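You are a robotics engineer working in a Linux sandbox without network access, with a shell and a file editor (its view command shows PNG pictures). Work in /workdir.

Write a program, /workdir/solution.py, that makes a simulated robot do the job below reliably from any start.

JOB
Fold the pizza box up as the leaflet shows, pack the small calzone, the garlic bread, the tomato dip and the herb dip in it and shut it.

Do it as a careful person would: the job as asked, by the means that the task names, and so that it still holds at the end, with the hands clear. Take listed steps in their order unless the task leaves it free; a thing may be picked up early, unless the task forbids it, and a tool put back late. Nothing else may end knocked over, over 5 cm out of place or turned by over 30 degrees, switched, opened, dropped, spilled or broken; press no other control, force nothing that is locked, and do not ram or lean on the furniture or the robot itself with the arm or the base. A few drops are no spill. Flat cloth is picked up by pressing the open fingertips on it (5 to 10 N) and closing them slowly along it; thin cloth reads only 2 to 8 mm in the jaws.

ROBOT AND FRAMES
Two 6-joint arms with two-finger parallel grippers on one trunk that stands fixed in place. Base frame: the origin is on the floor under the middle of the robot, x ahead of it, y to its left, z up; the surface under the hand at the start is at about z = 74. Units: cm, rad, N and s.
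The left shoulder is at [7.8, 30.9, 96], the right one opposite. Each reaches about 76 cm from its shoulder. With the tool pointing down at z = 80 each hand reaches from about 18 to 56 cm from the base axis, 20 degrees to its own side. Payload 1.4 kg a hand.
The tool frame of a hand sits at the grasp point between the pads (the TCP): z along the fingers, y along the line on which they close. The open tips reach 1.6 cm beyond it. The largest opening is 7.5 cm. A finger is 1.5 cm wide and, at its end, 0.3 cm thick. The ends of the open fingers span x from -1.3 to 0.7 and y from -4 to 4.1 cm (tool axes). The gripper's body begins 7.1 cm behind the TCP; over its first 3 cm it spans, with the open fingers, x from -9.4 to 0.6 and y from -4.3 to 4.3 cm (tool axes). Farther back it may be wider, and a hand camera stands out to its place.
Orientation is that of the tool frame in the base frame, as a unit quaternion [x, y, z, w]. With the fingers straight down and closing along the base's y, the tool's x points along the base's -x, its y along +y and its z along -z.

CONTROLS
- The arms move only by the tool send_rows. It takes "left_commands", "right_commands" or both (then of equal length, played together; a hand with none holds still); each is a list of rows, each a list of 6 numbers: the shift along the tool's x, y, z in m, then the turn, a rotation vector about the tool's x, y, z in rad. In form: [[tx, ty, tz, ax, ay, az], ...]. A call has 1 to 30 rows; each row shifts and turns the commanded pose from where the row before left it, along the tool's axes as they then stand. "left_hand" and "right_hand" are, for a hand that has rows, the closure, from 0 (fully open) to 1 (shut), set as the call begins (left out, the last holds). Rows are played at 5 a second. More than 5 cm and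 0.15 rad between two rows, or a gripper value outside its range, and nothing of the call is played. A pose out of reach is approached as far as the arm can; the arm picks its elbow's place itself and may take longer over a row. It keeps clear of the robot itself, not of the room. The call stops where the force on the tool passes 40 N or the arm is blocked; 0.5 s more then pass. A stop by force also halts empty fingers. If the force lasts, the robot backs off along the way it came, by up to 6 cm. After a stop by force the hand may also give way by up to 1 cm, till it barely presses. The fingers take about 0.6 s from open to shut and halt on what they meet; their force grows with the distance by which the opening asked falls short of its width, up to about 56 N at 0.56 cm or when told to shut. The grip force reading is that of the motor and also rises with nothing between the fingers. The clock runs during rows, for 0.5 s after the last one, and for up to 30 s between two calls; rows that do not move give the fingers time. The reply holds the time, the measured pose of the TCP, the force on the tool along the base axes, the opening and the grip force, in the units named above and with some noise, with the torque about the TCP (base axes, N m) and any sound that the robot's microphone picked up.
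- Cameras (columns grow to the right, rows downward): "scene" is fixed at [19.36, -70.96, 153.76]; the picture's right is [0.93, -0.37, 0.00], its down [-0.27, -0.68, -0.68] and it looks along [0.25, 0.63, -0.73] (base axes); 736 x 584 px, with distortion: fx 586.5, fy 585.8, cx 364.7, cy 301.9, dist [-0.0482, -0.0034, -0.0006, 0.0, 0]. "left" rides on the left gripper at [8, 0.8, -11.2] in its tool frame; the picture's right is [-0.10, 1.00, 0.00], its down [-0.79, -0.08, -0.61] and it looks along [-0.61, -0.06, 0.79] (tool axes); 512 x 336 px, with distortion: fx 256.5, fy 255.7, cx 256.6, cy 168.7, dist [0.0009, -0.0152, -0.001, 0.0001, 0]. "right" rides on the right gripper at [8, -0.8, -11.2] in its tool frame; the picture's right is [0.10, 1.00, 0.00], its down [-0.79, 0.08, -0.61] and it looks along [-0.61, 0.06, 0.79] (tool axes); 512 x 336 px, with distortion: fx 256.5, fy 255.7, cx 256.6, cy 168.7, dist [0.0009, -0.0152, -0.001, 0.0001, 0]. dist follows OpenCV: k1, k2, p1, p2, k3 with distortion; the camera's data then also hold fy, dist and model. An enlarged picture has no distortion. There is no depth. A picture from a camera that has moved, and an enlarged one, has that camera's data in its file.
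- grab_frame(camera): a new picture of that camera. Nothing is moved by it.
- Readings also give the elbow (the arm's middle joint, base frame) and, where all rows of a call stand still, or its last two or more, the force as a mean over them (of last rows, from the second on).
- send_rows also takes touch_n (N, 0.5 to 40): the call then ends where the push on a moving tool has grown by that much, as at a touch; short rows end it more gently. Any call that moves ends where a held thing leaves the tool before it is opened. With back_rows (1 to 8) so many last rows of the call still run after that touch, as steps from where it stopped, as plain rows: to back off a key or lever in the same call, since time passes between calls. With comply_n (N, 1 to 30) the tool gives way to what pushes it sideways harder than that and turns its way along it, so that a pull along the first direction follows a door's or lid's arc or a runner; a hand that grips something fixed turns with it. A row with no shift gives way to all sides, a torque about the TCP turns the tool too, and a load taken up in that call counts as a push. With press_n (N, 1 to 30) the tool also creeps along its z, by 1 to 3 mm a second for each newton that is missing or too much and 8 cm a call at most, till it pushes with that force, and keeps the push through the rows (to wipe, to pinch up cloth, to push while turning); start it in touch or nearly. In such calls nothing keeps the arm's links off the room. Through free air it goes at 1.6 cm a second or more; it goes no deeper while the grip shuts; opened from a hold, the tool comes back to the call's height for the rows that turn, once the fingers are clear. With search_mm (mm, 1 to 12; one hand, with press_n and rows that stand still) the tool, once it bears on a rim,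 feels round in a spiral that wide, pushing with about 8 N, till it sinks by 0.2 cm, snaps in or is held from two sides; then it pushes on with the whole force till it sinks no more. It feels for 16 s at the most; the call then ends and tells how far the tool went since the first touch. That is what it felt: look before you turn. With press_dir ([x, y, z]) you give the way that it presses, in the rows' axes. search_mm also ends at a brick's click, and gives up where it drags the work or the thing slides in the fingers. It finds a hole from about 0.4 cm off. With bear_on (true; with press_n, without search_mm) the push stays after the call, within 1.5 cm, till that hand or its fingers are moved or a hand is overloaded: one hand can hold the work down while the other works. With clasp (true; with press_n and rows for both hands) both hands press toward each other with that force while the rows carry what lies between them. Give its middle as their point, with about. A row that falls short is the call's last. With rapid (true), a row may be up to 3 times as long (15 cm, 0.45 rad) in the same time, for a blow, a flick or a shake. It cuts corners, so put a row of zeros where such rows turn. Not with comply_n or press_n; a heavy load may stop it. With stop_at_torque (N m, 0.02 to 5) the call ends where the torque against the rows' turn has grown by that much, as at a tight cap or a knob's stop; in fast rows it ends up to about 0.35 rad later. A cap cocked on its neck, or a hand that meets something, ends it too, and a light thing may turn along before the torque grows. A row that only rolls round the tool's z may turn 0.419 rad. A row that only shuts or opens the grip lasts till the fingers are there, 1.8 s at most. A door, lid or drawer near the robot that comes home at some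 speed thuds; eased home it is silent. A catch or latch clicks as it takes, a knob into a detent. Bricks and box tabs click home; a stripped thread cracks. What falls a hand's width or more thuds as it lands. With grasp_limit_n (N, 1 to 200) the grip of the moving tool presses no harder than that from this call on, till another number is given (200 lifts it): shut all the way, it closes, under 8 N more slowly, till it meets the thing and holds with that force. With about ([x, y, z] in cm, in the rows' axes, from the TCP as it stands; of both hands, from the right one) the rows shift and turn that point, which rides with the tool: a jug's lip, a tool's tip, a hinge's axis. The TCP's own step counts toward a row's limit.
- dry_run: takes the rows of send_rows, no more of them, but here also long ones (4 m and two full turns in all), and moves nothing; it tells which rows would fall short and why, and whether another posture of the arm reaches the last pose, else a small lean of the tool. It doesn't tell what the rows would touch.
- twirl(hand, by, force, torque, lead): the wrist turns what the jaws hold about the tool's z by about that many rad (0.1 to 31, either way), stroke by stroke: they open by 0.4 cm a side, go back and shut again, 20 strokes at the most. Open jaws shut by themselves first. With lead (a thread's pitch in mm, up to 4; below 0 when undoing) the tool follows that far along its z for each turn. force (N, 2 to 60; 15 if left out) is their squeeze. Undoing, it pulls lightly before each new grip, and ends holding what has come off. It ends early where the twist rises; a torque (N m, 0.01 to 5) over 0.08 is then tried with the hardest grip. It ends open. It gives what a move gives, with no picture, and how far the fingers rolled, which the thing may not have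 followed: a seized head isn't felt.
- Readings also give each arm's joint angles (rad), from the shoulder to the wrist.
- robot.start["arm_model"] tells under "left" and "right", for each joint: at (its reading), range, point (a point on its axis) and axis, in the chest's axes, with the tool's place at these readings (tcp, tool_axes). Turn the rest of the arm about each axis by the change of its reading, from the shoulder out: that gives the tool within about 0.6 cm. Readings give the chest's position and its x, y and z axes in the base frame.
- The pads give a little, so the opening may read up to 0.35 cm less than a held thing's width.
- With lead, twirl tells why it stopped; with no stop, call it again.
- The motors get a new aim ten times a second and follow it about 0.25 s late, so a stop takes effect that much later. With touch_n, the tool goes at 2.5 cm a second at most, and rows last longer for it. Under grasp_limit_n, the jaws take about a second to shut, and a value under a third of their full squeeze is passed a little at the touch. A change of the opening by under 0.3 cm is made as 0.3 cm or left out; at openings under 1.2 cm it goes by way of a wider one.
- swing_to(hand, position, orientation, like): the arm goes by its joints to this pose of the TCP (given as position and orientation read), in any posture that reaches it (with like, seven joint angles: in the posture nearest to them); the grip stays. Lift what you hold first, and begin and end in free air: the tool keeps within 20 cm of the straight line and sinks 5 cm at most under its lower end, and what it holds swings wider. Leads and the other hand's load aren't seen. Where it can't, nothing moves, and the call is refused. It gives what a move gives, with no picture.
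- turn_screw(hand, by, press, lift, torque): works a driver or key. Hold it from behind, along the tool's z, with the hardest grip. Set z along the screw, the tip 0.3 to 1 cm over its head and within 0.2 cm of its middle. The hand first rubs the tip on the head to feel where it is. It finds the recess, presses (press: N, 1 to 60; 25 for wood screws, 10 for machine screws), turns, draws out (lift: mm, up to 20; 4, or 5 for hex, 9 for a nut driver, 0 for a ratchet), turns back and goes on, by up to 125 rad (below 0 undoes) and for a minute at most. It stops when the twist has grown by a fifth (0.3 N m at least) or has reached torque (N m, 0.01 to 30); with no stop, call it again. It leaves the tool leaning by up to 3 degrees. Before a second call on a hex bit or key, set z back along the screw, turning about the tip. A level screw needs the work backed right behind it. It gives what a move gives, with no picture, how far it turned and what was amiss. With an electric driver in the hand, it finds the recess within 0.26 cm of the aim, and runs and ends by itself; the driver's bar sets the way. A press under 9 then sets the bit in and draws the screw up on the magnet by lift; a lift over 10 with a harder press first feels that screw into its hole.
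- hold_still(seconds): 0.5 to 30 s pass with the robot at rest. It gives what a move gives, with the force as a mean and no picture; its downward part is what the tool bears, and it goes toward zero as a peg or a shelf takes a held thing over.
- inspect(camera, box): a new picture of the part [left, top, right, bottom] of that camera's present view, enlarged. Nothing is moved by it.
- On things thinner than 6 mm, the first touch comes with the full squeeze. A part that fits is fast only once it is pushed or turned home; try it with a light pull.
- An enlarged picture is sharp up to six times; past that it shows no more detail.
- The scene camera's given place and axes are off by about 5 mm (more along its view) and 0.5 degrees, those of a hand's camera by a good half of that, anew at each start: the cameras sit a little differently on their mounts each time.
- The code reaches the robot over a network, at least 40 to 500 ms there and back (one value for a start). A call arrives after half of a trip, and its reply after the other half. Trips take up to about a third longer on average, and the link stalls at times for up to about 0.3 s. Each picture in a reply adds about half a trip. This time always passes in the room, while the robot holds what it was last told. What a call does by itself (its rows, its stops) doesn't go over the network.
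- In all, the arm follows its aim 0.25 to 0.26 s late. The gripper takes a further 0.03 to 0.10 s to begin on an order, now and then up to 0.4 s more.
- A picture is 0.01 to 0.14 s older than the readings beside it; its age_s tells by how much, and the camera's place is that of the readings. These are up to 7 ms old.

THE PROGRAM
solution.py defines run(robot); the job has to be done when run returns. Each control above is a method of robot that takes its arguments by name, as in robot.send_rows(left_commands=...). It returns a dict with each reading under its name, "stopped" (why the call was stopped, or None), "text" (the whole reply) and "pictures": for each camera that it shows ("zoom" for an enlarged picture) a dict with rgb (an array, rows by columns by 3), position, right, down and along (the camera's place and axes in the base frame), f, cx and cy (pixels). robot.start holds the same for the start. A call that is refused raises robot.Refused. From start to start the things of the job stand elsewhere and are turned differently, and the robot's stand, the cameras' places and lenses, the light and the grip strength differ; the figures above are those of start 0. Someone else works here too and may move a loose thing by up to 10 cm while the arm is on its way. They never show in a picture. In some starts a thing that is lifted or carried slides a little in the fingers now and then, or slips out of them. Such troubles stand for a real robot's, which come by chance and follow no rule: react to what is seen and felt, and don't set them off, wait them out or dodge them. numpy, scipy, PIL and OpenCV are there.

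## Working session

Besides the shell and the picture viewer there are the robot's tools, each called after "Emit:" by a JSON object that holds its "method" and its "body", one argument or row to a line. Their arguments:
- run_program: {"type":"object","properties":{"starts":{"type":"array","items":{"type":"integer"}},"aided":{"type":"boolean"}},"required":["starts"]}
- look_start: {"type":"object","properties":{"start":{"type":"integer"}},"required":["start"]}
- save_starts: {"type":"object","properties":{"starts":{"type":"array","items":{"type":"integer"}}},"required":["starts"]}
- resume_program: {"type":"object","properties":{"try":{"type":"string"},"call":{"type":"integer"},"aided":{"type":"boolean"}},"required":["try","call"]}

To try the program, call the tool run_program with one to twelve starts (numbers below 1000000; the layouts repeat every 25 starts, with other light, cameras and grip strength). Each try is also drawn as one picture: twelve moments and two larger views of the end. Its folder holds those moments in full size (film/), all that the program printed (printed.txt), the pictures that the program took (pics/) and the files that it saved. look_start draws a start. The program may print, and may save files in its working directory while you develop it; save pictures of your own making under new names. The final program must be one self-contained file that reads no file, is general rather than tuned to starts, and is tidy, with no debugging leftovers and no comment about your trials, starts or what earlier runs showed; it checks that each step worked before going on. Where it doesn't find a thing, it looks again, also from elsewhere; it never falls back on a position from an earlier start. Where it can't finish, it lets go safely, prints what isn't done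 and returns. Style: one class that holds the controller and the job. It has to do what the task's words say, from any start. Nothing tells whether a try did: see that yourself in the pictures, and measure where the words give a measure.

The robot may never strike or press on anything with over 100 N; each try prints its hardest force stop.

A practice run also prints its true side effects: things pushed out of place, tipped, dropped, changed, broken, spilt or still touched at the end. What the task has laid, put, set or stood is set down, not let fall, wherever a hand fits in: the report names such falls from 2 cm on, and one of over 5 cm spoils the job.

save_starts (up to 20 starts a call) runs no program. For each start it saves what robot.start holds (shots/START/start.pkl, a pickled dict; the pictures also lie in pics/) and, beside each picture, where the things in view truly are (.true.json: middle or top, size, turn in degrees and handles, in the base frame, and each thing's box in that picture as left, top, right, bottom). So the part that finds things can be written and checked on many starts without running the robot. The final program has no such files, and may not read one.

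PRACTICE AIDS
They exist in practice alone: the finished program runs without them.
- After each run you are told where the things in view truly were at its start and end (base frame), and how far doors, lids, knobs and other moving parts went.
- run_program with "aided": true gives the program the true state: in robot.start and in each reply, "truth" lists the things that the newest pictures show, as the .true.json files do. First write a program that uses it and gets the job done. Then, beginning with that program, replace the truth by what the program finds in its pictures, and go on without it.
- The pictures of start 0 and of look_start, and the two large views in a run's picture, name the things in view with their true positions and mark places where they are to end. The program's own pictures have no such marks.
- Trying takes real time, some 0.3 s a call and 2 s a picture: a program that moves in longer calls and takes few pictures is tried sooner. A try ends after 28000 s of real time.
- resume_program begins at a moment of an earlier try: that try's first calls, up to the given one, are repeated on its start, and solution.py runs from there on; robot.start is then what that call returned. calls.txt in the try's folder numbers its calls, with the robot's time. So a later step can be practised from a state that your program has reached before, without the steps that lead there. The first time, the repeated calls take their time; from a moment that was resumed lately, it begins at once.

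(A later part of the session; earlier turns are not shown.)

```bash
cd /workdir && cat dev/dev.py dev/l.sh dev/build.py dev/vis.py dev/dbg.py; ls -la runs/069_start41 | head -20; df -h . | tail -1
```

```text
import pickle, base64, time, traceback, zlib
np.set_printoptions(precision=2, suppress=True, linewidth=200)
TRUE_NAME = {'front wall': 'front', 'wall top': 'top', 'inner wall': 'inner', 'back wall': 'back', 'lid flap': 'flap',
             'left lid wing': 'left wing', 'right lid wing': 'right wing', 'small calzone': 'calzone'}
def short(n): return ''.join(w[0] for w in n.split()) if ' ' in n else n[:2]
SENT, VIEWS = [], {}
class Dev(Job):
    def __init__(s, robot):
        s.f = open('log.txt', 'w'); s.pics = []; s.truth = {}; s.marks = {}; s.calls = 0; s.shown = {}; s.done = []; s.gauge = None; s.tt = -1
        if STATE and robot.start['time_s'] > 1:
            states = [pickle.loads(zlib.decompress(base64.b64decode(x))) for x in STATE]
            s.__dict__.update(min(states, key=lambda d: abs(d['reading']['time_s'] - robot.start['time_s']) / 100 + sum(abs(np.subtract(d['reading'][h + '_position'], robot.start[h + '_position'])).sum() for h in HANDS))); s.robot = robot; s.shown = {}
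        else:
            Job.__init__(s, robot); s.keys = set(robot.start); s.absorb(robot.start)
        s.t0 = time.time()
    def P(s, *a): print(*[' '.join(str(o).split()).replace('[ ', '[') for o in a], file=s.f, flush=True)
    def absorb(s, r):
        for t in r.get('truth', []):
            n = t['name'].replace('pizza box ', ''); s.truth[TRUE_NAME.get(n, n)] = dict(t, t=s.calls)
        if 'truth' in r: s.tt = s.calls
    def call(s, control, **a):
        r = Job.call(s, control, **a); s.calls += 1; s.absorb(r)
        if r.get('pictures'): s.pics.append((s.calls, r['pictures'], {k: v for k, v in s.reading.items() if k not in ('pictures', 'truth', 'text')}, dict(s.truth)))
        if control != 'dry_run':
            for k in r:
                if k not in s.keys and not any(w in k for w in ('allow a turn', 'mean force', 'taken', 'times', 'so far', 'stopped in')): s.P('!!', s.calls, k, r[k])
            if r.get('stopped'): s.P('!!', s.calls, r['stopped'][:70])
        elif 'fall short' in r['text']: s.P('!! DRY', r['text'][:300])
        return r
    def mark(s, name):
        s.done.append(name)
        s.marks[name] = pickle.dumps({k: v for k, v in s.__dict__.items() if k not in ('f', 'pics', 'marks', 'robot')})
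        s.P('== %s: call %d, %.0f s, real %.0f' % (name, s.calls, s.reading['time_s'], time.time() - s.t0))
    def note(s, tag, hand=None, pic=False):
        out = [tag]
        if pic and s.truth: s.call('grab_frame', camera=hand); out.append(s.calls)
        if hand:
            B = np.linalg.inv(s.box); p = apply(B @ s.pose(hand), TIP * UP); g = apply(B @ s.goal(hand), TIP * UP)
            out += [hand[0], p.round(1), 'e', (p - g).round(1), 'F', (B[:3, :3] @ s.reading[hand + '_wrist_force']).astype(int), 'w%.2f' % s.reading[hand + '_grip_width']]
        for n, t in s.truth.items():
            if 'now' in t and abs(s.shown.get(n, 0) - t['now']) > 3: out.append('%s=%.0f' % (short(n), t['now'])); s.shown[n] = t['now']
        s.P(' ', *out)
    def tracked(s, fit, names):
        out = ['look', s.calls, '%.2f' % fit.match, fit.state[:3].round(1)]
        VIEWS[s.calls]['look'] = (s.state(), names, fit.state)
        if s.gauge is not None:
            T = s.gauge @ s.true_box(); e = fit.state[:3] - (*T[:2, 3], yaw_of(T)); e[2] = (e[2] + 180) % 360 - 180
            if abs(e / (.35, .35, 1.2)).max() > 1: out += ['ERR', e.round(1)]
        for n, a in zip(CREASES, fit.state[3:]):
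            t = s.truth.get(n); t = t['now'] if t and t['t'] > s.calls - 4 else None
            if n in names or (t is not None and abs(t - a) > 6): out.append('%s=%.0f%s' % (short(n), a, '' if t is None else '(%.0f)' % t))
            if t is not None: s.shown[n] = t
        if names or len(out) > 4 or fit.match < .6: s.P(*out)
    def send(s, aims, **k):
        Job.send(s, aims, **k)
        for h in aims: a = s.arms[h]; SENT.append((s.calls, h, [f.name for f in traceback.extract_stack()[-4:-1]], np.array(aims[h]), a.goal, a.lead, a.trim, a.force, s.joints(h), s.reading[h + '_wrist_force'], s.reading[h + '_grip_width']))
    def travel(s, hand, *a, **k):
        Job.travel(s, hand, *a, **k); e = 1000 * (s.joints(hand) - s.arms[hand].goal)
        if abs(e).max() > 70: s.P('travel miss', hand, e.round())
    def failed(s):
        tb = traceback.format_exc().split('\n'); s.P('FAIL', s.calls, *[l.split(' in ')[-1] + ':' + l.split('line ')[1].split(',')[0] for l in tb if 'File' in l][1:], tb[-2])
        if s.truth: s.call('grab_frame', camera='scene'); s.note('end')
    def stand_clear(s):
        s.failed(); Job.stand_clear(s)
    def true_box(s):
        t = s.truth; c = np.array(t['pizza box']['centre']); now = t['pizza box']['t']
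        L = {'left side': (-9.65, 0), 'right side': (9.65, 0), 'front': (0, -10.18), 'back': (0, 10.17)}
        z = sum(complex(*(np.array(t[n]['pivot']) - c)[:2]) * complex(*v).conjugate() for n, v in L.items() if n in t and t[n]['t'] == now)
        return on_table(c[0], c[1], np.degrees(np.angle(z + 100 * np.exp(1j * np.radians(t['pizza box']['yaw'])))))
    def calibrate(s):
        Job.calibrate(s)
        if s.truth: s.gauge = s.box @ np.linalg.inv(s.true_box())
    def view(s, *a, **k):
        v = Job.view(s, *a, **k); VIEWS[s.calls] = {k: x for k, x in vars(v).items() if k not in ('tones', 'open')}
        VIEWS[s.calls].update(open=np.packbits(v.open), cast=s.casts[v.camera] + np.float32(0)); v.call = s.calls
        return v
def run(robot):
    s = Dev(robot)
    try:
        for what, step, creases in s.steps():
            name = step.args[0].split()[0] if hasattr(step, 'args') else step.__name__
            if name not in s.done:
                if not s.attempt(what, step, creases): break
                s.mark(name)
            if name == LAST: break
    except Exception:
        s.failed(); s.P('CRASH')
    finally:
        for n, o in (('views', VIEWS), ('sent', SENT), ('marks', s.marks), ('pics', s.pics)): pickle.dump(o, open(n + '.pkl', 'wb'))
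#!/bin/bash
# l.sh RUN [lines]: log tails without the routine lines
cd /workdir; for d in runs/$1*; do echo "## $d"; grep -v '^flaws\|^scene\|^spot\|^  edge\|^carry' $d/log.txt | tail -${2:-8} | cut -c1-${3:-200}; done
# usage: build.py LASTSTEP [rundir-prefix mark]...
import sys,glob,pickle,base64,zlib
src=''.join(open(f).read() for f in sorted(glob.glob('/workdir/src/[a-y]_*.py')))
state=[]
for r,mark in zip(sys.argv[2::2],sys.argv[3::2]):
    d=sorted(glob.glob('/workdir/runs/%s*'%r))[0];m=pickle.loads(pickle.load(open(d+'/marks.pkl','rb'))[mark])
    m['reading']={k:v for k,v in m['reading'].items() if k not in('pictures','truth')}
    state.append(base64.b64encode(zlib.compress(pickle.dumps(m))).decode());print(d.split('/')[-1],'call',m['calls'])
open('/workdir/solution.py','w').write(src+'\nLAST=%r\n'%sys.argv[1]+open('/workdir/dev/dev.py').read()+'\nSTATE=%r\n'%state)
# offline helpers
import sys,glob,pickle,json,time
sys.path.insert(0,'/workdir/dev')
from mont import mont
exec(''.join(open(f).read() for f in sorted(glob.glob('/workdir/src/[a-y]_*.py'))))
np.set_printoptions(precision=2, suppress=True, linewidth=200)
def rundir(r): return sorted(glob.glob('/workdir/runs/%s*'%r))[0]
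def draw(view,rgb,state,cam=np.zeros(6),shape=None,k=1):
    v=SimpleNamespace(**{**vars(view),'pose':nudge(view.pose,cam)})
    e=in_sight(v,(shape or box_edges)(state,v.pose[:3,3]))
    im=rgb.copy(); im[view.open==0,2]=np.minimum(im[view.open==0,2],195)+60
    im=cv2.resize(im,None,fx=k,fy=k,interpolation=cv2.INTER_CUBIC)
    for p,b in zip(e.pixels,e.bare): cv2.circle(im,np.round((p+.5)*k-.5).astype(int).tolist(),1,(0,255,0) if b else (0,0,255),-1)
    return im
def load(d,mark=None):
    M=pickle.load(open(d+'/marks.pkl','rb'));J=Job.__new__(Job);J.P=print
    if M: J.__dict__.update(pickle.loads(M[mark or list(M)[-1]]))
    W=pickle.load(open(d+'/views.pkl','rb'));V=[]
    for c,p,r,T in pickle.load(open(d+'/pics.pkl','rb')):
        if c in W:
            v=SimpleNamespace(**W[c]);p=list(p.values())[0];v.rgb=p['rgb'];v.tones=tones_of(p)-v.cast
            v.open=np.unpackbits(v.open)[:v.size[0]*v.size[1]].reshape(v.size);v.call,v.reading,v.truth=c,r,T;V.append(v)
    return J,V
exec(open('/workdir/dev/dry.py').read())
import sys
def go(i):
    s=make(i)
    try:
        for w,st,_ in s.steps(): st()
    except Exception:
        tb=sys.exc_info()[2];F={}
        while tb: F[tb.tb_frame.f_code.co_name]=tb.tb_frame.f_locals;tb=tb.tb_next
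        print(i,*s.out,list(F))
        return s,F
    print(i,*s.out);return s,{}
def ready(i):
    "a dry job with the box folded and ready to be packed"
    s=make(i);s.calibrate();s.find_things();s.make_room()
    x=43 if EDGE[i]>29 else 40
    s.box=on_table(x,-12,13) if s.front_hand=='right' else on_table(x,12,167)
    s.folds.update({n:90 for n in CREASES});s.folds.update(back=7,lid=21,flap=58);s.out=[]
    return s
def frames():
    tb=sys.exc_info()[2];F={}
    while tb: F[tb.tb_frame.f_code.co_name]=tb.tb_frame.f_locals;tb=tb.tb_next
    return F
total 56588
drwxr-xr-x  4 agent agent     4096 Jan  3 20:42 .
drwxr-xr-x 96 agent agent     4096 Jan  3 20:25 ..
-rw-r--r--  1 agent agent     9292 Jan  1  1970 calls.txt
drwxr-xr-x  2 agent agent     4096 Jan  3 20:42 film
-rw-r--r--  1 agent agent  1338333 Jan  1  1970 film.png
-rw-r--r--  1 agent agent     2131 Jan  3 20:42 log.txt
-rw-r--r--  1 agent agent   278913 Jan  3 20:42 marks.pkl
drwxr-xr-x  2 agent agent     4096 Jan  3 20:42 pics
-rw-r--r--  1 agent agent 53958614 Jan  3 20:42 pics.pkl
-rw-r--r--  1 agent agent      276 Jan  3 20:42 printed.txt
-rw-r--r--  1 agent agent   138623 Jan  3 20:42 sent.pkl
-rw-r--r--  1 agent agent   118568 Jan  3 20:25 solution.py
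-rw-r--r--  1 agent agent  2064566 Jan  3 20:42 views.pkl
/dev/vda        252G  4.7G   77G   6% /
```

```bash
cd /workdir && cat src/d_looking.py
```

```text
    # ------------------------------------------------------------ looking

    def camera_pose(self, hand, q, given):
        arm = self.arms[hand]
        return true_pose(arm, q) @ arm.mount @ np.linalg.inv(read_pose(arm, q)) @ given

    def view(self, camera, around=None):
        """A new picture, enlarged around some points if these are given."""
        if around is None:
            picture = self.call('grab_frame', camera=camera)['pictures'][camera]
        else:
            pixels, size = project(self.cameras[camera], around), vec(*self.cameras[camera].size[::-1])
            part = np.r_[(pixels.min(0) - 20).clip(0, size - 60), (pixels.max(0) + 20).clip(60, size)]
            picture = self.call('inspect', camera=camera, box=part.astype(int).tolist())['pictures']['zoom']
        view = camera_of(picture)
        view.camera, view.given = camera, view.pose
        if camera in HANDS:
            view.q = self.joints(camera)
            view.pose = self.camera_pose(camera, view.q, view.given)[0]
            view.doubt = np.repeat([.08, .004], 3) * (1 + np.linalg.norm(self.arms[camera].force) / 3)
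        else:
            view.pose = self.scene_flaw @ view.given
            view.doubt = np.repeat([.15, .0005], 3)
        view.tones = tones_of(picture) - self.casts[camera]
        view.open = open_parts(view, [self.body(hand) for hand in HANDS])
        return view

    def state(self):
        return np.r_[self.box[:2, 3], yaw_of(self.box), list(self.folds.values())]

    def corners(self, names=PANELS, box=None, **folds):
        poses = panel_poses(self.box if box is None else box, {**self.folds, **folds})
        return np.vstack([apply(poses[name], PANELS[name].corners) for name in names])

    def vantages(self, hand, targets, distances, count):
        """Rated poses from which the hand's camera faces one of the targets."""
        def draw():
            pose = turn(UP, self.random.uniform(0, 360)) @ finger_pose(0, *self.random.uniform((-45, -40), (45, 50)))
            sighted = apply(pose, EYE + self.random.uniform(*distances) * SIGHT)
            return option([shift(targets[self.random.integers(len(targets))] - sighted) @ pose], OPEN)

        solids = [(pose, half + 2) for pose, half in self.solids(['unseen things'])] + self.solids()
        other, ways = self.body(OTHER[hand]), []
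        for _ in range(12):
            if len(ways) < count:
                ways += [way for way in self.rate(hand, [draw() for _ in range(150)], solids)
                         if way.cost < .3 and crowding(way.body, other) < 0]
        for way in ways:
            way.view = SimpleNamespace(**vars(self.cameras[hand]))
            way.view.pose = way.poses[0] @ self.arms[hand].camera
            way.view.open = open_parts(way.view, [way.body, other])
        if not ways:
            raise RuntimeError('the %s hand finds no place to look from' % hand)
        return ways

    def overview(self, turns):
        """Pictures of the table from both hands, turned inward by some angles, and from the scene camera."""
        views = []
        for inward in turns:
            for hand in HANDS:
                rest = shift(0, 0, 8) @ self.rest_pose(hand)
                self.travel(hand, turn(UP, -inward * np.sign(rest[1, 3]), rest[:3, 3]) @ rest, OPEN)
            views += [self.view(camera) for camera in self.cameras]
        return views

    def survey(self):
        """Finds the flat blank and the leaflet, with the cameras as the robot reckons them."""
        self.things = {'leaflet': block(on_table(0, 0), (55, -80, 0), (99, 80, 30)),
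                       'unseen things': block(on_table(0, 0), (0, -99, 0), (99, 99, 4))}
        views = []
        for turns in ((-35, 25), (-5, 50)):
            views += self.overview(turns)
            for camera in self.cameras:
                own = [view for view in views if view.camera == camera]
                tones = np.vstack([from_above(view, GRID[50:90, 40:-40]).reshape(-1, 3) for view in own])
                tones = tones[tones[:, 0] > np.nanmedian(tones[:, 0]) - .3]
                cast = np.float32(np.percentile(tones, 20, axis=0) * (0, 1, 1) - GREY)
                self.casts[camera] += cast
                for view in own:
                    view.tones -= cast
                    view.doubt = np.repeat([1, .045] if camera in HANDS else [.6, .009], 3)
            blank = find_blank(views)
            for view, step in zip(views, blank.cameras):
                view.pose, view.doubt = nudge(view.pose, step), view.doubt / 4
            leaflet = find_leaflet(views)
            if blank.match > .55 and leaflet.match > .4:
                break
        else:
            raise RuntimeError('the flat box and its leaflet are not found')
        self.box = on_table(*blank.state[:3])
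        self.things['leaflet'] = block(on_table(*leaflet.state) @ LEAFLET_LEAN, (-.3, -21.5, -10), (18, 21.5, 30))
        return views

    def telling_poses(self, hand, count):
        """Poses from which pictures of the blank tell most about the arm's flaws."""
        arm = self.arms[hand]
        ways = self.vantages(hand, apply(self.box, np.outer(range(-12, 33, 4), EY)), (22, 38), 70)
        q, cameras = np.vstack([way.q for way in ways]), []
        for shares in np.eye(len(FLAWS) + 1, len(FLAWS)):
            set_flaws(arm, shares)
            cameras.append(true_pose(arm, q) @ arm.mount @ arm.camera)
        gains = []
        for way, slopes in zip(ways, np.stack([difference(cameras[-1], c) for c in cameras[:-1]], -1)):
            edges = in_sight(way.view, box_edges(self.state(), way.view.pose[:3, 3]))
            firmness = edges.camera_slopes.T * edges.weight * edges.bare @ edges.camera_slopes + np.eye(6) / 99
            gains.append(slopes.T @ np.linalg.solve(4 * np.linalg.inv(firmness) + PLAY, slopes))
        known, chosen = np.eye(len(FLAWS)), []
        for _ in range(count):
            k = np.argmax(np.linalg.slogdet(known + gains)[1] - [way.cost / 4 for way in ways])
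            known = known + gains.pop(k)
            chosen.append(ways.pop(k))
        return chosen

    def fit_flaws(self, views):
        """Fits the flaws of both arms and the place of the blank to pictures from the hands."""
        shares = np.zeros(2 * len(FLAWS))
        for doubt in (1, .6, .6):
            state, measured = self.state(), {hand: [] for hand in HANDS}
            for view in views:
                view.pose = self.camera_pose(view.camera, view.q, view.given)[0]
                view.doubt = doubt * np.repeat([1.3, .05], 3)
                fit = align([view], box_edges, state, np.full(len(state), .001), 60)
                if fit.match > .55:
                    weights = np.linalg.inv(np.linalg.cholesky(fit.variance[-6:, -6:] + PLAY))
                    seen = np.linalg.inv(self.box) @ nudge(view.pose, fit.cameras[0])
                    measured[view.camera].append((view.q, view.given, seen, weights))
            if min(map(len, measured.values())) < 8:
                return False

            def misses(guess):
                rows = []
                for hand, own in zip(HANDS, np.split(guess[3:], 2)):
                    set_flaws(self.arms[hand], own)
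                    q, given, seen, weights = map(np.array, zip(*measured[hand]))
                    miss = difference(self.camera_pose(hand, q, given), on_table(*guess[:3]) @ seen)
                    rows.extend(np.einsum('nij,nj->ni', weights, miss))
                return np.concatenate(rows + [guess[3:]])

            best = least_squares(misses, np.r_[state[:3], shares], loss='soft_l1', f_scale=2, ftol=1e-3).x
            left_over = misses(best)[:-len(shares)].reshape(-1, 6)
            self.box, shares = on_table(*best[:3]), best[3:]
            self.P('flaws', best[:3], np.linalg.norm(shares).round(1), np.linalg.norm(left_over, axis=1).round().astype(int))
        return np.mean(np.linalg.norm(left_over, axis=1) < 5) > .85

    def calibrate(self):
        """Learns from pictures of the flat blank where the hands and the cameras really are."""
        for _ in range(2):
            views = self.survey()
            for hand in HANDS:
                ways = self.telling_poses(hand, 10)
                while ways:
                    ways.sort(key=lambda way: -abs(way.q - self.arms[hand].goal).max())
                    with contextlib.suppress(RuntimeError):
                        self.travel(hand, ways.pop().poses[0])
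                        views.append(self.view(hand))
                self.rest(hand)
            if self.fit_flaws([view for view in views if view.camera in HANDS]):
                break
        else:
            raise RuntimeError('the pictures of the flat box do not agree')
        scene = self.view('scene', self.corners())
        scene.doubt = np.repeat([.9, .012], 3)
        fit = align([scene], box_edges, self.state(), np.full(len(self.state()), .001), 60)
        self.scene_flaw = nudge(scene.pose, fit.cameras[0]) @ np.linalg.inv(scene.given)
        self.P('scene', fit.match, fit.cameras[0] * (1, 1, 1, 57, 57, 57))
        self.rear_hand, self.front_hand = self.near, self.far = HANDS if self.box[1, 1] > 0 else HANDS[::-1]
        self.bare_table, self.table_edge = find_table([view for view in views if view.camera in HANDS])

    def look(self, hand, *names):
        """Takes a free hand over the box, and measures where that stands and how it is folded."""
        wanted = np.r_[[True] * 3, np.isin(CREASES, names)]
        spread = np.r_[np.r_[.3, .3, 1, np.full(len(CREASES), 9)][wanted], np.repeat([.08, .004], 3)]

        def merit(way):
            edges = in_sight(way.view, box_edges(self.state(), way.view.pose[:3, 3]))
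            slopes = np.c_[edges.slopes[:, wanted], edges.camera_slopes] * spread
            firmness = slopes.T * edges.weight * (.1 + .3 * edges.bare) @ slopes + np.eye(len(spread))
            left = np.diag(np.linalg.inv(firmness))[:-6]
            return -np.log(left).sum() - way.cost / 2 - abs(way.q - self.arms[hand].goal).max()

        views = []
        for searches, enough in ((1, .56), (15, .5), (80, .45)):
            with contextlib.suppress(RuntimeError):
                ways = self.vantages(hand, [self.corners(names or ['base']).mean(0)], (22 + len(views), 34 + len(views)), 25)
                self.travel(hand, max(ways, key=merit).poses[0], OPEN)
            views = views or [self.view(OTHER[hand]), self.view('scene', self.corners())]
            views.append(self.view(hand))
            fit = track_box(views, self.state(), names, searches)
            self.tracked(fit, names)
            if fit.match > enough:
                self.box = on_table(*fit.state[:3])
                for name, angle in zip(CREASES, fit.state[3:]):
                    if name in names or self.folds[name]:
                        self.folds[name] = angle
                return
        raise RuntimeError('the box does not look as it should')

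    def set_place(self, name, pose):
        size = {**ITEMS, 'board': BOARD}[name].size
        self.places[name], self.things[name] = pose, block(pose, size * (-.5, -.5, 0), size * (.5, .5, 1))

    def side_of(self, name):
        return HANDS[int(self.places[name][1, 3] < 0)]

    def search(self, names, turns=(-35,)):
        """Finds roughly where items lie, anywhere on the table."""
        views = self.overview(turns)
        for name in names:
            _, *place = find_item(views, ITEMS[name], table_grid((self.table_edge, -70), (80, 70), .3))
            self.set_place(name, on_table(*place))
        return views

    def locate(self, name, hand):
        """Finds an item exactly, from close above it."""
        for turns in ((-45, 0), (-20, 30), ()):
            around = self.places[name][:3, 3]
            way = min(self.vantages(hand, [around], (24, 34), 30),
                      key=lambda way: way.cost / 2 + 8 * unit(around - way.view.pose[:3, 3])[2])
            self.travel(hand, way.poses[0], OPEN)
            place = self.spot(name, self.view(hand))
            if place is not None:
                return self.set_place(name, place)
            if turns:
                self.search([name], turns)
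        raise RuntimeError('the %s is not found' % name)

    def spot(self, name, view):
        """Where a picture shows an item near its last place: in the box, on the board or on the table."""
        around = self.places[name][:2, 3]
        grid = table_grid(around - 16, around + 16, .16)
        _, *place = find_item([view], ITEMS[name], grid + .5 * UP)
        ring = apply(on_table(*place), oval(*ITEMS[name].size[:2] + 3))
        floor = float(merged(brownness(from_above(view, ring[None]))[0]) > .45)
        if abs(apply(np.linalg.inv(self.box), ring.mean(0))).max() < 10:
            floor = CARD
        score, *place = find_item([view], ITEMS[name], grid + floor * UP)
        self.P('spot', name, '%.2f' % score, vec(*place), floor)
        return shift(0, 0, floor) @ on_table(*place) if score > .4 else None

    def find_things(self):
        views = self.search(ITEMS)
        for name in ITEMS:
            self.locate(name, self.side_of(name))
        between = (self.places['calzone'] + self.places['garlic bread'])[:2, 3] / 2
        views.append(self.view(self.side_of('garlic bread')))
        _, *place = find_item(views, BOARD, table_grid(between - 18, between + 18, .4))
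        self.set_place('board', on_table(*place))
        self.things.pop('unseen things', None)
```

```bash
cd /workdir && for s in 41 45 46; do echo "## $s"; grep -v '^flaws\|^scene\|^  edge' runs/069_start$s/log.txt | tail -32 | cut -c1-260; done
```

```text
## 41
spot tomato dip 0.68 [53.92 -26.94 0. ] 0.0
spot herb dip 0.65 [65.64 -35.04 0. ] 0.0
== find_things: call 101, 168 s, real 163
spot tomato dip 0.69 [53.92 -26.94 0. ] 0.0
carry tomato dip 0.0 1.5 1.5 [4.7 4.7 4.7 4.7 4.7]
spot tomato dip 0.70 [53.92 -26.94 0. ] 0.0
 picked 6.1 N r [-11.3 -26.5 1.3] e [0.4 -0.1 0.2] F [0 0 0] w4.62
 set r [-20.8 -48. 1.1] e [0.3 -0. 0.1] F [1 -2 1] w4.59
spot tomato dip 0.69 [53.66 -50.34 0. ] 0.0
== make_room: call 158, 230 s, real 215
hold 3.8
 edge r [-1.9 -17.7 0.9] e [-0.4 0.3 -0.2] F [1 -5 4] w5.01
 edge r [-1.9 -17.7 0.9] e [-0.4 0.3 -0.2] F [1 -5 3] w5.01
 upright 198 r [-1.3 -9.4 3.9] e [0.2 -0.2 0.6] F [-1 -3 4] w5.01 fr=67 to=6 in=5
look 211 0.81 [54.5 1.6 22.9] fr=77(79)
place [45. -9. 22.] cost 4.2 54
 around 249 l [6.9 5. 16. ] e [-0. -0. -0.2] F [0 0 -1] w7.50 ls=13
look 273 0.70 [45.4 -8.3 22.6] rs=44(43)
place [43.5 -9. 2. ] cost 2.4 28
 around 322 l [-10.4 4.9 7.3] e [0.1 -0.1 -0.2] F [1 -3 0] w7.46 rfe=-8
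look 346 0.73 [44. -9.6 -1. ] ls=43(43)
== start_sides: call 346, 446 s, real 788
place [42. -9. 2.] cost 3.8 23
FAIL 363 raise_sides:1846 raise_side:1795 lay_front_down:1773 bring:1666 <lambda>:1773 overbend_way:1375 best:956 RuntimeError: the left hand cannot get at its work
 end
look 389 0.75 [41.5 -5.8 -0.1] fr=46(43) ls=42(42) lfe=-9(-10) rs=41(42) rfe=-5(-8)
look 404 0.77 [41.4 -6.2 -0.7] fr=12(12)
FAIL 406 raise_sides:1846 raise_side:1797 overbend_way:1375 best:956 RuntimeError: the left hand cannot get at its work
 end
look 428 0.81 [41.2 -6.1 -0.8] fr=13(12) ls=42(42) lfe=-9(-9) rs=42(42) rfe=-2
FAIL 428 raise_sides:1846 raise_side:1797 overbend_way:1375 best:956 RuntimeError: the left hand cannot get at its work
 end
## 45
 around 231 l [7.4 4.9 16.4] e [0.3 -0.1 0.4] F [0 0 0] w7.52
look 255 0.74 [42.1 -13.4 10.4] rs=44(44)
place [45. -14. 10.] cost 2.8 32
 around 296 l [-10.4 5. 7.4] e [0.2 0. -0. ] F [0 2 0] w7.52 fr=78 rfe=-10
look 320 0.72 [44.6 -14. 8.7] ls=44(44)
== start_sides: call 320, 396 s, real 670
place [42. -14. 10.] cost 3.7 22
look 346 0.61 [41.9 -12.6 8.8] fr=45(42)
look 361 0.66 [42. -13.1 8.5] fr=14(13)
 over 379 l [-7.5 -0.6 1.6] e [0.5 -0.6 0.4] F [-2 0 4] w0.20 lfe=-19 ls=143 lbe=-16
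look 388 0.79 [42.2 -13.8 7.7] ls=89(90)
place [39. -15.5 21. ] cost 4.5 116
 ear 425 r [-3.4 -8.3 1.8] e [0.4 -0.3 0. ] F [0 -1 -1] w7.48 lfe=133
look 440 0.73 [39.4 -15.2 22.3] ls=85(86) lfe=76(76)
 over 460 l [8.3 2.8 1.4] e [0.3 -0.2 0.1] F [1 -1 4] w0.20 rfe=-23 rbe=-22 rs=145
look 469 0.65 [40. -15.4 23. ] rs=90(90) rfe=-4(-13)
place [42. -10.5 29. ] cost 6.2 81
look 486 0.69 [41.6 -11.1 28.6] rfe=-5(-13)
 ear 508 r [3.6 -8.1 1.6] e [-0.1 -0.1 -0.1] F [-3 0 0] w7.52 rfe=136
look 523 0.74 [41.5 -10.8 28.3] rs=87(87) rfe=77(77)
== raise_sides: call 523, 647 s, real 1141
!! DRY left hand would fall short: row 17, 18, 19 (row 17: the arm would meet the other arm; short by 2.4 cm and 0.0 rad; no clear posture reaches the last pose from here; it does with the tool turned by [0.0, -0.262, 0.0] rad about the base axes)
FAIL 535 fold_back_ears:1856 sweep:1836 travel:2284 travel:1024 send:2281 send:783 break_off:804 RuntimeError: a move is out of reach
 end
look 557 0.70 [41.6 -11. 28.3] lbe=-5(-5) rbe=-10(-10)
!! DRY left hand would fall short: row 18, 19 (row 18: the arm would meet the other arm; short by 1.2 cm and 0.0 rad; no clear posture reaches the last pose from here; it does with the tool turned by [0.0, -0.262, 0.0] rad about the base axes)
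FAIL 569 fold_back_ears:1856 sweep:1836 travel:2284 travel:1024 send:2281 send:783 break_off:804 RuntimeError: a move is out of reach
 end
look 591 0.74 [41.5 -11.1 28.3] lbe=-5(-5) rbe=-10(-10)
!! DRY left hand would fall short: row 19, 20, 21 (row 19: the arm would meet the other arm; short by 2.2 cm and 0.0 rad; no clear posture reaches the last pose from here; it does with the tool turned by [0.0, -0.262, 0.0] rad about the base axes)
FAIL 605 fold_back_ears:1856 sweep:1836 travel:2284 travel:1024 send:2281 send:783 break_off:804 RuntimeError: a move is out of reach
 end
## 46
look 1003 0.79 [44.2 -20.1 17. ] ba=20 li=15(17) fl=-1(-10) lw=86(90) rfe=100(90)
== fold_wings: call 1003, 1290 s, real 2292
place [40. -12. 13.] cost 0.4 7
look 1012 0.79 [39.9 -12. 12.5] in=96(90) rfe=99(90)
 over 1026 l [3.1 32.9 5.7] e [0.1 -0.2 -0.1] F [-1 2 1] w0.21 fl=109 li=12
look 1039 0.82 [40.1 -12. 12.3] in=96(90) ba=6 li=16(17) fl=56(56) rfe=99(90)
place [40. -12. 9.] cost 0.6 12
look 1048 0.82 [39.8 -11.9 9.8] rfe=99(90)
look 1061 0.80 [39.9 -11.8 9.8] ba=6(6) li=16(16)
== fold_flap: call 1061, 1383 s, real 2438
spot garlic bread 0.87 [62.04 40.38 12. ] 1.0
carry garlic bread 1.3 2.4 2.7 [4.67 4.5 7.09 9.67 9.5 ]
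spot garlic bread 0.81 [61.72 40.06 8. ] 1.0
 picked 5.6 N l [30.6 47.5 1.1] e [-0.2 -0.1 -0.2] F [-1 0 2] w3.67
 set l [4. 2.8 0.5] e [-0. -0.1 0.1] F [-1 3 3] w3.67
look 1106 0.79 [39.8 -11.9 9.8] lfe=96(90) rfe=98(90)
spot garlic bread 0.85 [43.67 -8.63 96. ] 0.27
spot calzone 0.93 [74.46 41.98 188. ] 1.0
carry calzone 8.7 6.7 4.2 [5.11 12.96 12.81 11.76 10.01]
spot calzone 0.73 [73.66 42.3 188. ] 1.0
!! 1125 stopped in row 8 (left hand): the held thing left the tool; the comman
 picked 39.7 N l [41.9 47.3 2. ] e [0.1 0. -0.1] F [4 0 0] w0.00
spot calzone 0.91 [78.14 42.3 212. ] 1.0
FAIL 1136 pack:2110 move_item:2050 pick:2031 moving_way:1554 RuntimeError: no hand can get at the calzone
 end
spot calzone 0.91 [78.14 42.46 212. ] 1.0
FAIL 1163 pack:2110 move_item:2050 pick:2031 moving_way:1554 RuntimeError: no hand can get at the calzone
 end
look 1185 0.77 [39.8 -11.9 9.8] to=84(90) in=96(89)
spot calzone 0.90 [77.98 41.98 212. ] 1.0
FAIL 1190 pack:2110 move_item:2050 pick:2031 moving_way:1554 RuntimeError: no hand can get at the calzone
 end
```

```bash
cd /workdir && for s in 43; do echo "## $s"; grep -v '^flaws\|^scene\|^  edge' runs/069_start$s/log.txt | sed -n '/== raise_sides/,$p' | cut -c1-230; done; for s in 49 37; do echo "## $s";  sed -n '/== fold_flap/,/== herb/p' runs/069_start$s/log.txt | cut -c1-200; done
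```

```text
## 43
== raise_sides: call 474, 559 s, real 1016
 swept 501 l [-5.5 9.6 1.9] e [-0.1 -0.1 -0. ] F [0 0 0] w0.00 ls=90 lbe=115
!! DRY left hand would fall short: row 14, 15 (row 14: the arm would meet the other arm; short by 0.4 cm and 0.0 rad; no clear posture reaches the last pose from here; it does with the tool turned by [-0.017, -0.262, 0.017] rad ab
FAIL 502 fold_back_ears:1856 sweep:1842 follow:841 send:2281 send:783 break_off:804 RuntimeError: a move is out of reach
 end
look 524 0.76 [41.5 -13.5 28.4] lbe=65(66) rbe=-9(-8)
 swept 551 l [6.2 8.6 1.9] e [-0.1 -0.1 0. ] F [-1 2 0] w0.00 rs=80 rbe=114
look 558 0.76 [41.5 -13.4 28.4] lbe=66 rbe=64(65)
== fold_back_ears: call 562, 659 s, real 1169
hold 6.6
 upright 590 r [-1.7 -9. 2.9] e [-0.2 0.2 -0.5] F [-1 -2 1] w5.00 fr=70 to=4 rfe=85
look 608 0.73 [41.3 -13.4 28.4] fr=53(52)
 stroke 623 r [-1.7 -7.5 5.4] e [-0.2 2.2 3.4] F [-11 2 28] w0.00 fr=97 to=66 lfe=137 in=9 rfe=137
look 634 0.80 [41.4 -13.5 28.5] fr=56(56) to=37(37)
 stroke 649 r [-1.8 -9.7 4.7] e [-0.3 0.1 3.6] F [-5 0 21] w1.23 fr=91 to=69 lfe=105 in=47 ls=92 rfe=102 rs=92
!! 663 stopped in row 1 (right hand): the force on the tool passed its limit
FAIL 663 roll_front:1903 seat_tabs:1879 settle:883 grip:854 send:2281 send:797 break_off:804 RuntimeError: a move was stopped
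 end fr=86 to=77 lfe=89 in=39 ls=87 rfe=89 rs=87
look 685 0.78 [40.7 -12.9 27.7] fr=57(56) to=20(44) in=53(24)
hold 6.5
look 698 0.78 [41.2 -13.4 27.6] to=18(44) in=53(24)
 stroke 713 r [-3.3 -10.1 0.5] e [-1.8 -0.4 -0.7] F [-3 0 2] w3.46 fr=77 to=38
look 724 0.83 [41.2 -13.7 27.3] fr=58(56) to=16(42) in=52(23)
 stroke 739 r [-3.3 -10.1 0.4] e [-1.8 -0.3 -0.7] F [-1 0 2] w3.46 fr=75
look 750 0.77 [41.2 -13.8 27. ] fr=60(56) to=-8(43) in=76(22)
 stroke 765 r [-2.9 -9.9 0.4] e [-1.4 -0.1 -0.7] F [-2 -1 4] w3.43 fr=72 to=29 in=38
look 776 0.75 [41.1 -13.7 26.8] fr=57(56) to=20(36) in=46(30)
 stroke 791 r [-3.3 -10. 0.4] e [-1.8 -0.3 -0.8] F [-2 0 4] w3.46 fr=76
look 802 0.82 [41.2 -13.8 26.8] fr=58(56) to=16(35) in=50(28)
 stroke 817 r [-3.3 -10.1 0.4] e [-1.8 -0.4 -0.8] F [-2 0 3] w3.46 fr=74
look 828 0.80 [41.1 -13.7 26.6] fr=57(56) to=16(37) in=55(30)
 stroke 843 r [-3.2 -9.8 0.2] e [-1.7 -0.1 -0.9] F [-7 0 2] w3.78 fr=71 to=16 in=61
look 854 0.85 [41.1 -13.6 26.7] fr=57(56) to=15(34) in=54(32)
 stroke 869 r [-3.1 -9.9 0.2] e [-1.6 -0.1 -0.9] F [-5 0 1] w3.81 fr=72 to=15 in=62
look 880 0.78 [41.1 -13.7 26.7] fr=57(56) to=11(33) in=59(34)
FAIL 880 roll_front:1921 RuntimeError: the tabs do not click into their slots
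 end
look 902 0.71 [40.8 -13.2 26.8] fr=57(56) to=12(33) in=55(34)
hold 6.5
look 913 0.70 [41.3 -13.6 26.6] to=13(33) in=55(34)
 stroke 928 r [-3.5 -10. 0.4] e [-2. -0.2 -0.7] F [-3 0 2] w3.46 fr=75 to=30 rfe=87
look 939 0.83 [41.2 -13.7 26.3] fr=57(56) to=10(33) in=61(34)
 stroke 954 r [-2.9 -9.6 0.2] e [-1.4 0.1 -0.9] F [-4 0 0] w3.81 fr=73 to=14 in=62
look 965 0.76 [41.2 -13.7 26.3] fr=58(56) to=7(32) in=64(35)
 stroke 980 r [-3.5 -10.3 0.3] e [-2. -0.5 -0.9] F [-1 0 2] w3.46 fr=72
look 991 0.79 [41.1 -13.6 26.2] fr=57(56) to=17(34) in=54(36)
 stroke 1006 r [-3.3 -9.9 0.2] e [-1.8 -0.1 -0.9] F [-4 0 0] w3.81 fr=73 to=14 in=62
look 1017 0.82 [41.3 -13.8 26.1] fr=58(56) to=15(32) in=56(36)
 stroke 1032 r [-2.6 -8.6 0.5] e [-1.1 1.1 -0.7] F [-3 6 2] w3.88 fr=86 to=0 lfe=89 in=124 rfe=89
!! 1040 stopped in row 2 (left hand): the force on the tool passed its limit a
look 1043 0.85 [40.8 -13.3 24.8] fr=57(56) to=15(14) in=71(72)
hold 6.2
travel miss right [25. 39. 47. -91. 20. 65.]
look 1056 0.70 [41.2 -13.7 24.7] to=16(25)
travel miss right [3. 1. 67. -85. 2. 47.]
!! 1064 stopped in row 3 (right hand): the held thing left the tool; the comma
 stroke 1077 r [1. -9.3 1.2] e [-0.5 0.5 0.1] F [-4 2 3] w4.38 fr=78 to=5 lfe=88 in=114 rfe=88
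look 1088 0.84 [40.5 -14.4 20.9] fr=58(56) to=12(14) in=73(72)
!! 1100 stopped in row 4 (right hand): the held thing left the tool; the comma
 stroke 1109 r [-2. -9.8 1. ] e [-0.5 -0.1 -0.1] F [-1 0 0] w0.80 fr=91 to=57 lfe=90 in=122 rfe=90
 held 6.1 N 1122 r [-2. -9.7 2.2] e [-0. 0.2 0. ] F [1 -1 -7] w1.23 to=51
 held 6.1 N 1133 r [-2. -9.7 2.1] e [0. 0.1 -0.1] F [0 -1 0] w1.08 to=54
 seat 1142 r [-2.5 -9.6 1.4] e [-0.5 0.1 -0.8] F [0 0 25] w0.88 to=60 in=119
 held 6.4 N 1159 r [-2.2 -9.7 2.2] e [0.3 -0.1 -0. ] F [2 -2 -1] w1.01 to=56
 seat 1168 r [-3.2 -9.7 0.5] e [-0.6 -0. -1.7] F [3 -2 8] w0.98 to=59
 held 5.1 N 1179 r [-3.4 -9.7 2. ] e [-0.2 -0. -0.2] F [0 0 -1] w1.19 to=52
 held 5.8 N 1190 r [-3.2 -9.7 2. ] e [0.1 0. -0.2] F [1 -1 0] w1.08
 seat 1199 r [-3.4 -9.7 1.1] e [-0.1 0. -1.1] F [1 -2 13] w0.88 to=59
 held 5.4 N 1210 r [-3.5 -9.6 2.1] e [-0. 0.1 -0.1] F [0 -1 -6] w1.23 to=52
look 1223 0.78 [40.4 -14.2 21. ] fr=58(56) to=13(27) in=87(73)
FAIL 1223 roll_front:1921 RuntimeError: the tabs do not click into their slots
 end
## 49
== fold_flap: call 1100, 1257 s, real 2305
spot calzone 0.92 [68.02 46.2 196. ] 1.0
carry calzone 5.3 2.9 4.6 [4.62 16.45 16.28 13.78 9.45]
spot calzone 0.70 [67.7 46.04 196. ] 1.0
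 picked 3.2 N l [35.9 52.6 1.4] e [0.2 0.1 0.1] F [0 0 1] w4.53
!! 1126 stopped in row 7 (left hand): the held thing left the tool; the comman
look 1143 0.85 [40. -11.8 9.5] lfe=97(90)
spot calzone 0.85 [61.46 39. 264. ] 1.0
spot calzone 0.89 [61.3 38.68 260. ] 1.0
carry calzone 4.3 5.1 4.4 [12.53 12.38 12.23 11.18 9.42]
spot calzone 0.79 [61.94 40.44 260. ] 1.0
spot calzone 0.90 [61.3 38.52 260. ] 1.0
carry calzone 4.2 4.7 5.2 [12.58 12.41 12.24 11.18 9.41]
spot calzone 0.80 [61.94 40.12 260. ] 1.0
spot calzone 0.91 [61.46 38.84 260. ] 1.0
carry calzone 4.9 5.1 4.5 [12.53 12.38 12.23 11.18 9.42]
spot calzone 0.79 [61.78 40.12 260. ] 1.0
spot calzone 0.90 [61.3 38.68 260. ] 1.0
carry calzone 4.3 5.1 4.4 [12.53 12.38 12.23 11.18 9.42]
spot calzone 0.78 [61.94 40.6 260. ] 1.0
FAIL 1190 pack:2110 move_item:2050 pick:2045 RuntimeError: the calzone cannot be taken
 end
spot calzone 0.87 [61.3 38.52 260. ] 1.0
carry calzone 4.2 4.7 5.2 [12.58 12.41 12.24 11.18 9.41]
spot calzone 0.80 [61.3 39. 260. ] 1.0
 picked 4.1 N l [29.8 46.2 1.5] e [0.3 0.1 0.1] F [-3 1 0] w4.74
 set l [-3.5 2.9 0.7] e [-0.1 -0. 0.2] F [-1 1 4] w4.74
look 1265 0.83 [39.9 -12. 9.4] lfe=96(90) rfe=97(90)
spot calzone 0.93 [35.96 -9.77 96. ] 0.27
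== calzone: call 1268, 1459 s, real 2467
spot garlic bread 0.79 [54.14 42.8 24. ] 1.0
carry garlic bread 0.3 2.9 3.9 [4.68 5.86 9.79 9.59 9.39]
spot garlic bread 0.79 [54.46 42.8 20. ] 1.0
 picked 3.9 N l [22.9 51.6 1.1] e [-0.1 -0.1 -0.1] F [0 0 3] w3.88
 set l [4. 2.7 0.4] e [-0. 0. 0.1] F [-3 2 5] w3.88
look 1317 0.80 [40.1 -12. 9.4] lfe=98(90)
spot garlic bread 0.80 [43.27 -8.7 96. ] 0.27
== garlic: call 1320, 1520 s, real 2528
spot tomato dip 0.67 [47.98 -50.18 0. ] 0.0
carry tomato dip 0.0 0.8 2.3 [4.7 4.77 7.59 10.4 10.47]
spot tomato dip 0.64 [47.98 -50.02 0. ] 0.0
 picked 8.6 N r [1. -39.3 0.8] e [-0.1 -0. -0.3] F [0 0 0] w4.43
 set r [-4.4 -5.8 1.3] e [0.1 0.1 0. ] F [0 0 -1] w4.43
look 1379 0.74 [40. -12. 9.4] lfe=96(90)
spot tomato dip 0.64 [36.57 -17.86 0. ] 0.27
== tomato: call 1382, 1584 s, real 2577
spot herb dip 0.56 [25.5 -50.82 0. ] 0.0
carry herb dip 0.0 1.8 2.3 [4.7 4.77 7.59 10.4 10.47]
spot herb dip 0.55 [25.66 -50.66 0. ] 0.0
 picked 5.9 N r [-21. -36. 1.2] e [0.1 -0.1 0.1] F [0 0 0] w4.53
 set r [4.6 -5.8 1.2] e [0.1 0.1 -0. ] F [2 0 1] w4.53
spot herb dip 0.61 [45.32 -16.47 0. ] 0.27
== herb: call 1438, 1645 s, real 2626
## 37
== fold_flap: call 958, 1291 s, real 2345
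spot calzone 0.91 [43.74 36.78 28. ] 1.0
carry calzone 0.0 3.7 5.3 [4.6 20.39 20.18 16.2 9.26]
spot calzone 0.92 [43.74 36.78 28. ] 1.0
 picked 3.3 N l [7.1 48.1 1. ] e [0.1 -0.1 -0. ] F [-1 0 1] w4.82
!! 980 stopped in row 3 (left hand): the held thing left the tool; the comman
!! 984 stopped in row 3 (left hand): the held thing left the tool; the comman
look 1001 0.76 [40. -11.9 3.9] lfe=98(90) rfe=98(90)
spot calzone 0.91 [43.42 36.78 28. ] 1.0
spot calzone 0.91 [43.42 36.94 28. ] 1.0
carry calzone 0.0 3.8 5.3 [4.6 20.39 20.18 16.2 9.26]
spot calzone 0.92 [43.58 36.78 28. ] 1.0
 picked 6.9 N l [6.6 48.4 1. ] e [-0.1 -0.1 0. ] F [0 0 3] w4.55
 set l [-3.5 2.5 0.4] e [-0. -0. 0.3] F [0 2 6] w4.55
spot calzone 0.93 [36.33 -9.46 276. ] 0.27
== calzone: call 1062, 1428 s, real 2454
spot garlic bread 0.81 [55.58 42.46 28. ] 1.0
carry garlic bread 0.4 3.3 3.8 [4.69 6.49 12.29 11.2 9.4 ]
spot garlic bread 0.82 [55.9 43.1 28. ] 1.0
 picked 7.2 N l [19.3 53.3 1.2] e [0. 0.1 0. ] F [1 0 3] w3.65
 set l [3.8 2.7 0.5] e [-0.2 0. 0.2] F [0 1 5] w3.65
look 1109 0.70 [39.8 -12. 3.8] lfe=99(90) rfe=100(90)
spot garlic bread 0.84 [43.82 -8.84 96. ] 0.27
== garlic: call 1112, 1491 s, real 2519
spot tomato dip 0.70 [41.34 -49.44 0. ] 0.0
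carry tomato dip 0.0 1.3 2.3 [4.7 4.77 7.59 10.4 10.47]
spot tomato dip 0.71 [41.18 -49.6 0. ] 0.0
 picked 5.5 N r [-1.3 -37.4 1.1] e [0.1 0. 0. ] F [0 0 0] w4.62
 set r [-5. -5.9 1.2] e [-0.3 -0. -0.1] F [0 1 6] w4.63
look 1165 0.71 [39.9 -12. 3.8] lfe=99(90) rfe=96(90)
spot tomato dip 0.64 [35.21 -17.68 0. ] 0.27
== tomato: call 1168, 1554 s, real 2571
spot herb dip 0.67 [73.6 -37.76 0. ] 0.0
carry herb dip 5.9 1.6 3.5 [5.14 5.23 8.08 10.93 11.03]
spot herb dip 0.39 [74.24 -37.28 0. ] 0.0
spot herb dip 0.63 [74.08 -37.44 0. ] 0.0
carry herb dip 6.5 1.6 4.1 [5.14 5.23 8.08 10.93 11.03]
spot herb dip 0.36 [74.72 -37.12 0. ] 0.0
spot herb dip 0.64 [73.92 -37.44 0. ] 0.0
carry herb dip 6.3 1.6 3.8 [5.14 5.23 8.08 10.93 11.03]
spot herb dip 0.27 [75.04 -36.96 0. ] 0.0
spot herb dip 0.67 [74.08 -37.44 0. ] 0.0
carry herb dip 6.5 1.6 4.1 [5.14 5.23 8.08 10.93 11.03]
spot herb dip 0.37 [74.88 -36.96 0. ] 0.0
FAIL 1200 pack:2110 move_item:2050 pick:2045 RuntimeError: the herb dip cannot be taken
 end
spot herb dip 0.68 [73.6 -37.76 0. ] 0.0
carry herb dip 5.9 1.6 3.5 [5.14 5.23 8.08 10.93 11.03]
spot herb dip 0.42 [74.4 -36.8 0. ] 0.0
 picked 6.4 N r [32. -28.1 1.6] e [-0.3 0.1 -0.5] F [-1 0 0] w4.32
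 set r [4.6 -5.5 2. ] e [0. -0. -0.1] F [-1 -1 0] w4.32
look 1273 0.73 [39.9 -11.9 3.8] lfe=99(90)
spot herb dip 0.62 [45.7 -17.84 0. ] 0.27
== herb: call 1276, 1685 s, real 2665
```

```bash
cd /workdir && for s in 34 40 48; do echo "## $s";  sed -n '/== press_wall_top/,/== fold_flap/p' runs/069_start$s/log.txt | grep -v '^place' | sed 's/ [lr]fe=[0-9]*([0-9]*)//g; s/ \(in\|to\)=[0-9]*([0-9]*)//g' | cut -c1-170; done
```

```text
## 34
== press_wall_top: call 784, 1007 s, real 1716
look 803 0.69 [39.2 -3.1 19. ]
 swept 821 l [-7.2 7.3 1.3] e [-0.2 0.2 -0.6] F [0 1 0] w0.00 lbe=155
look 828 0.64 [39.3 -3.1 19.2] lbe=93(93)
 swept 846 l [6.7 5.2 1.6] e [-0.3 0.3 -0.3] F [0 0 -1] w0.00 rbe=153
look 853 0.74 [39.2 -3.2 19.1] rbe=88(88)
== set_back_ears: call 853, 1107 s, real 1910
 around 873 l [4. 31.9 17.8] e [0. 0.3 0.1] F [0 0 0] w7.50
 up 883 l [4.1 9.4 23.3] e [0.1 1.2 -1.3] F [-1 4 -2] w0.22 fl=-17 li=67
look 896 0.72 [42.6 -12.2 20. ] ba=11 li=30(29)
look 907 0.75 [43.2 -16.4 18.5]
 around 922 l [11.6 25.6 10.3] e [0.1 0. -0.2] F [0 0 0] w7.50
 over 938 l [7. 25.2 11. ] e [-0.2 0.3 -0.3] F [1 -2 -1] w0.28 fl=-15 rw=150
look 955 0.73 [43.1 -16.4 18.2] ba=3 li=32(29) fl=-0(-6) rw=90(90)
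look 964 0.77 [44.1 -20. 21.7]
 around 981 l [-11.5 24. 16.3] e [0. -0.1 0.2] F [0 -1 0] w7.50
 over 997 l [-7.6 23.8 16.4] e [-0.5 0.5 -0.4] F [-4 3 -1] w0.39 fl=-16 lw=138
look 1014 0.75 [44.5 -20.1 22. ] ba=-0 li=29(28) fl=-0(-7) lw=79(82)
 around 1040 l [-9.7 26.4 8.8] e [-0. -0.1 -0. ] F [0 0 0] w7.50
 over 1056 l [-7.3 27.2 7.6] e [-0.2 0.2 -0.3] F [-2 2 0] w0.31 fl=-17 li=18 lw=145
look 1073 0.82 [43.7 -20.2 12.3] ba=3 li=23(22) fl=-0(-6) lw=83(87)
== fold_wings: call 1073, 1430 s, real 2500
look 1084 0.72 [40. -12. 5.2]
 over 1106 l [2.9 31.8 9.4] e [-0.1 0.1 -0.2] F [2 -2 0] w0.22 fl=107
look 1119 0.74 [40. -11.7 5.1] ba=3 li=27(27) fl=54(57)
look 1128 0.79 [40. -12.1 12.4]
look 1141 0.80 [40.1 -12. 12.6] ba=4(3) li=26(27)
== fold_flap: call 1141, 1532 s, real 2661
## 40
== press_wall_top: call 728, 916 s, real 1553
 swept 763 l [-7.8 6.3 1.8] e [-0.1 -0. -0.1] F [1 -1 0] w0.00 lbe=161
look 770 0.73 [42.2 -0.5 16.2] lbe=96(96)
look 783 0.68 [41.9 -2.8 20.4]
 swept 799 l [6.9 4.9 1.7] e [-0.1 -0.1 -0.2] F [-1 0 -1] w0.00 rbe=157
look 806 0.73 [41.6 -2.8 20.2] rbe=95(94)
== set_back_ears: call 806, 1027 s, real 1773
look 819 0.72 [43.4 -11.9 18.8]
 around 830 l [4.1 31.7 17.8] e [0.1 0.1 0.1] F [1 -1 0] w7.49
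 up 840 l [4.2 9. 23.6] e [0.2 0.8 -1.1] F [-1 3 0] w0.21 fl=-18 li=62
look 853 0.74 [43.4 -12.4 18.5] ba=16 li=25(26)
look 862 0.74 [43.2 -16.6 19.2]
 around 879 l [11.7 26.3 9.9] e [0.2 0.1 0.1] F [3 -1 0] w7.47
 over 895 l [6.9 26. 10.3] e [-0.3 0.4 -0.4] F [1 -2 -1] w0.27 fl=-15 rw=150
look 912 0.70 [43.1 -16.5 18.7] ba=3(6) li=28(25) rw=90(90)
look 921 0.72 [44.1 -20.1 17.8]
 around 940 l [-11.5 23.4 18.7] e [-0. 0.1 -0.1] F [0 -2 -1] w7.50 fl=-8
 over 956 l [-7.4 22.8 19.2] e [-0.2 0.3 -0.3] F [-2 2 -1] w0.26 fl=-20 li=29 lw=148
look 973 0.73 [43.9 -20.5 17.7] ba=-0 li=23(23) fl=-0(-9) lw=86(89)
== fold_wings: call 973, 1263 s, real 2256
look 986 0.72 [40.3 -11.8 5. ]
 over 1008 l [2.8 31.6 9.5] e [-0.2 -0.2 -0.2] F [2 -1 0] w0.21 fl=108
look 1021 0.80 [40.5 -11.5 4.8] ba=-0 li=24(24) fl=58(58)
look 1032 0.71 [39.8 -12.1 9.3]
look 1045 0.74 [39.8 -11.7 9.4] ba=-1(-1) li=24(24)
== fold_flap: call 1045, 1366 s, real 2415
## 48
== press_wall_top: call 974, 1124 s, real 1917
 swept 1011 l [-6.9 7. 1.8] e [-0. -0. -0.1] F [2 -1 0] w0.00 lbe=149
look 1018 0.77 [39. -3.1 19.5] lbe=87(89)
 swept 1032 l [7. 4.9 1.9] e [0.1 -0. -0. ] F [0 0 -1] w0.00 rbe=158
look 1039 0.82 [39. -3.1 19.5] rbe=95(94)
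== set_back_ears: call 1039, 1213 s, real 2089
 around 1067 l [3.7 31.7 17.8] e [-0.3 0.1 0.1] F [0 0 -1] w7.49
 up 1077 l [3.9 9.1 24.6] e [-0.1 0.9 -0.1] F [-1 4 -2] w0.22 li=42 fl=-17
look 1090 0.71 [43.1 -12.4 19.1] ba=24 li=18(19)
look 1099 0.73 [43. -16.5 19.5]
 around 1106 l [11.3 25.4 11.2] e [-0.2 -0. -0.1] F [0 0 0] w7.49
 over 1122 l [7.1 25. 12. ] e [-0. 0.2 -0.2] F [0 0 -2] w0.26 fl=-16 rw=149
look 1139 0.69 [42.8 -16.5 19.3] ba=20 li=18(19) fl=-0(-7) rw=89(89)
look 1150 0.70 [44.3 -20. 17.3]
 around 1165 l [-11.4 23.3 17.7] e [0.1 0. 0.1] F [-1 0 0] w7.49
 over 1181 l [-7. 22.5 18.2] e [0.2 0.1 -0.1] F [-2 3 0] w0.22 lw=150 fl=-22
look 1198 0.70 [44.3 -20.1 17.4] ba=17 li=19(18) fl=-1(-10) lw=90(90)
== fold_wings: call 1198, 1450 s, real 2490
look 1211 0.62 [40. -12. 12.3]
 over 1225 l [3.1 33. 5.7] e [0.1 -0.1 -0.1] F [-2 1 0] w0.22 li=12 fl=109
look 1238 0.76 [40.2 -12.1 12.2] ba=6 li=18(18) fl=54(57)
look 1247 0.73 [39.4 -12. 9.7]
look 1260 0.85 [39.5 -12. 9.6] ba=6(6) li=17(18)
== fold_flap: call 1260, 1547 s, real 2640
```

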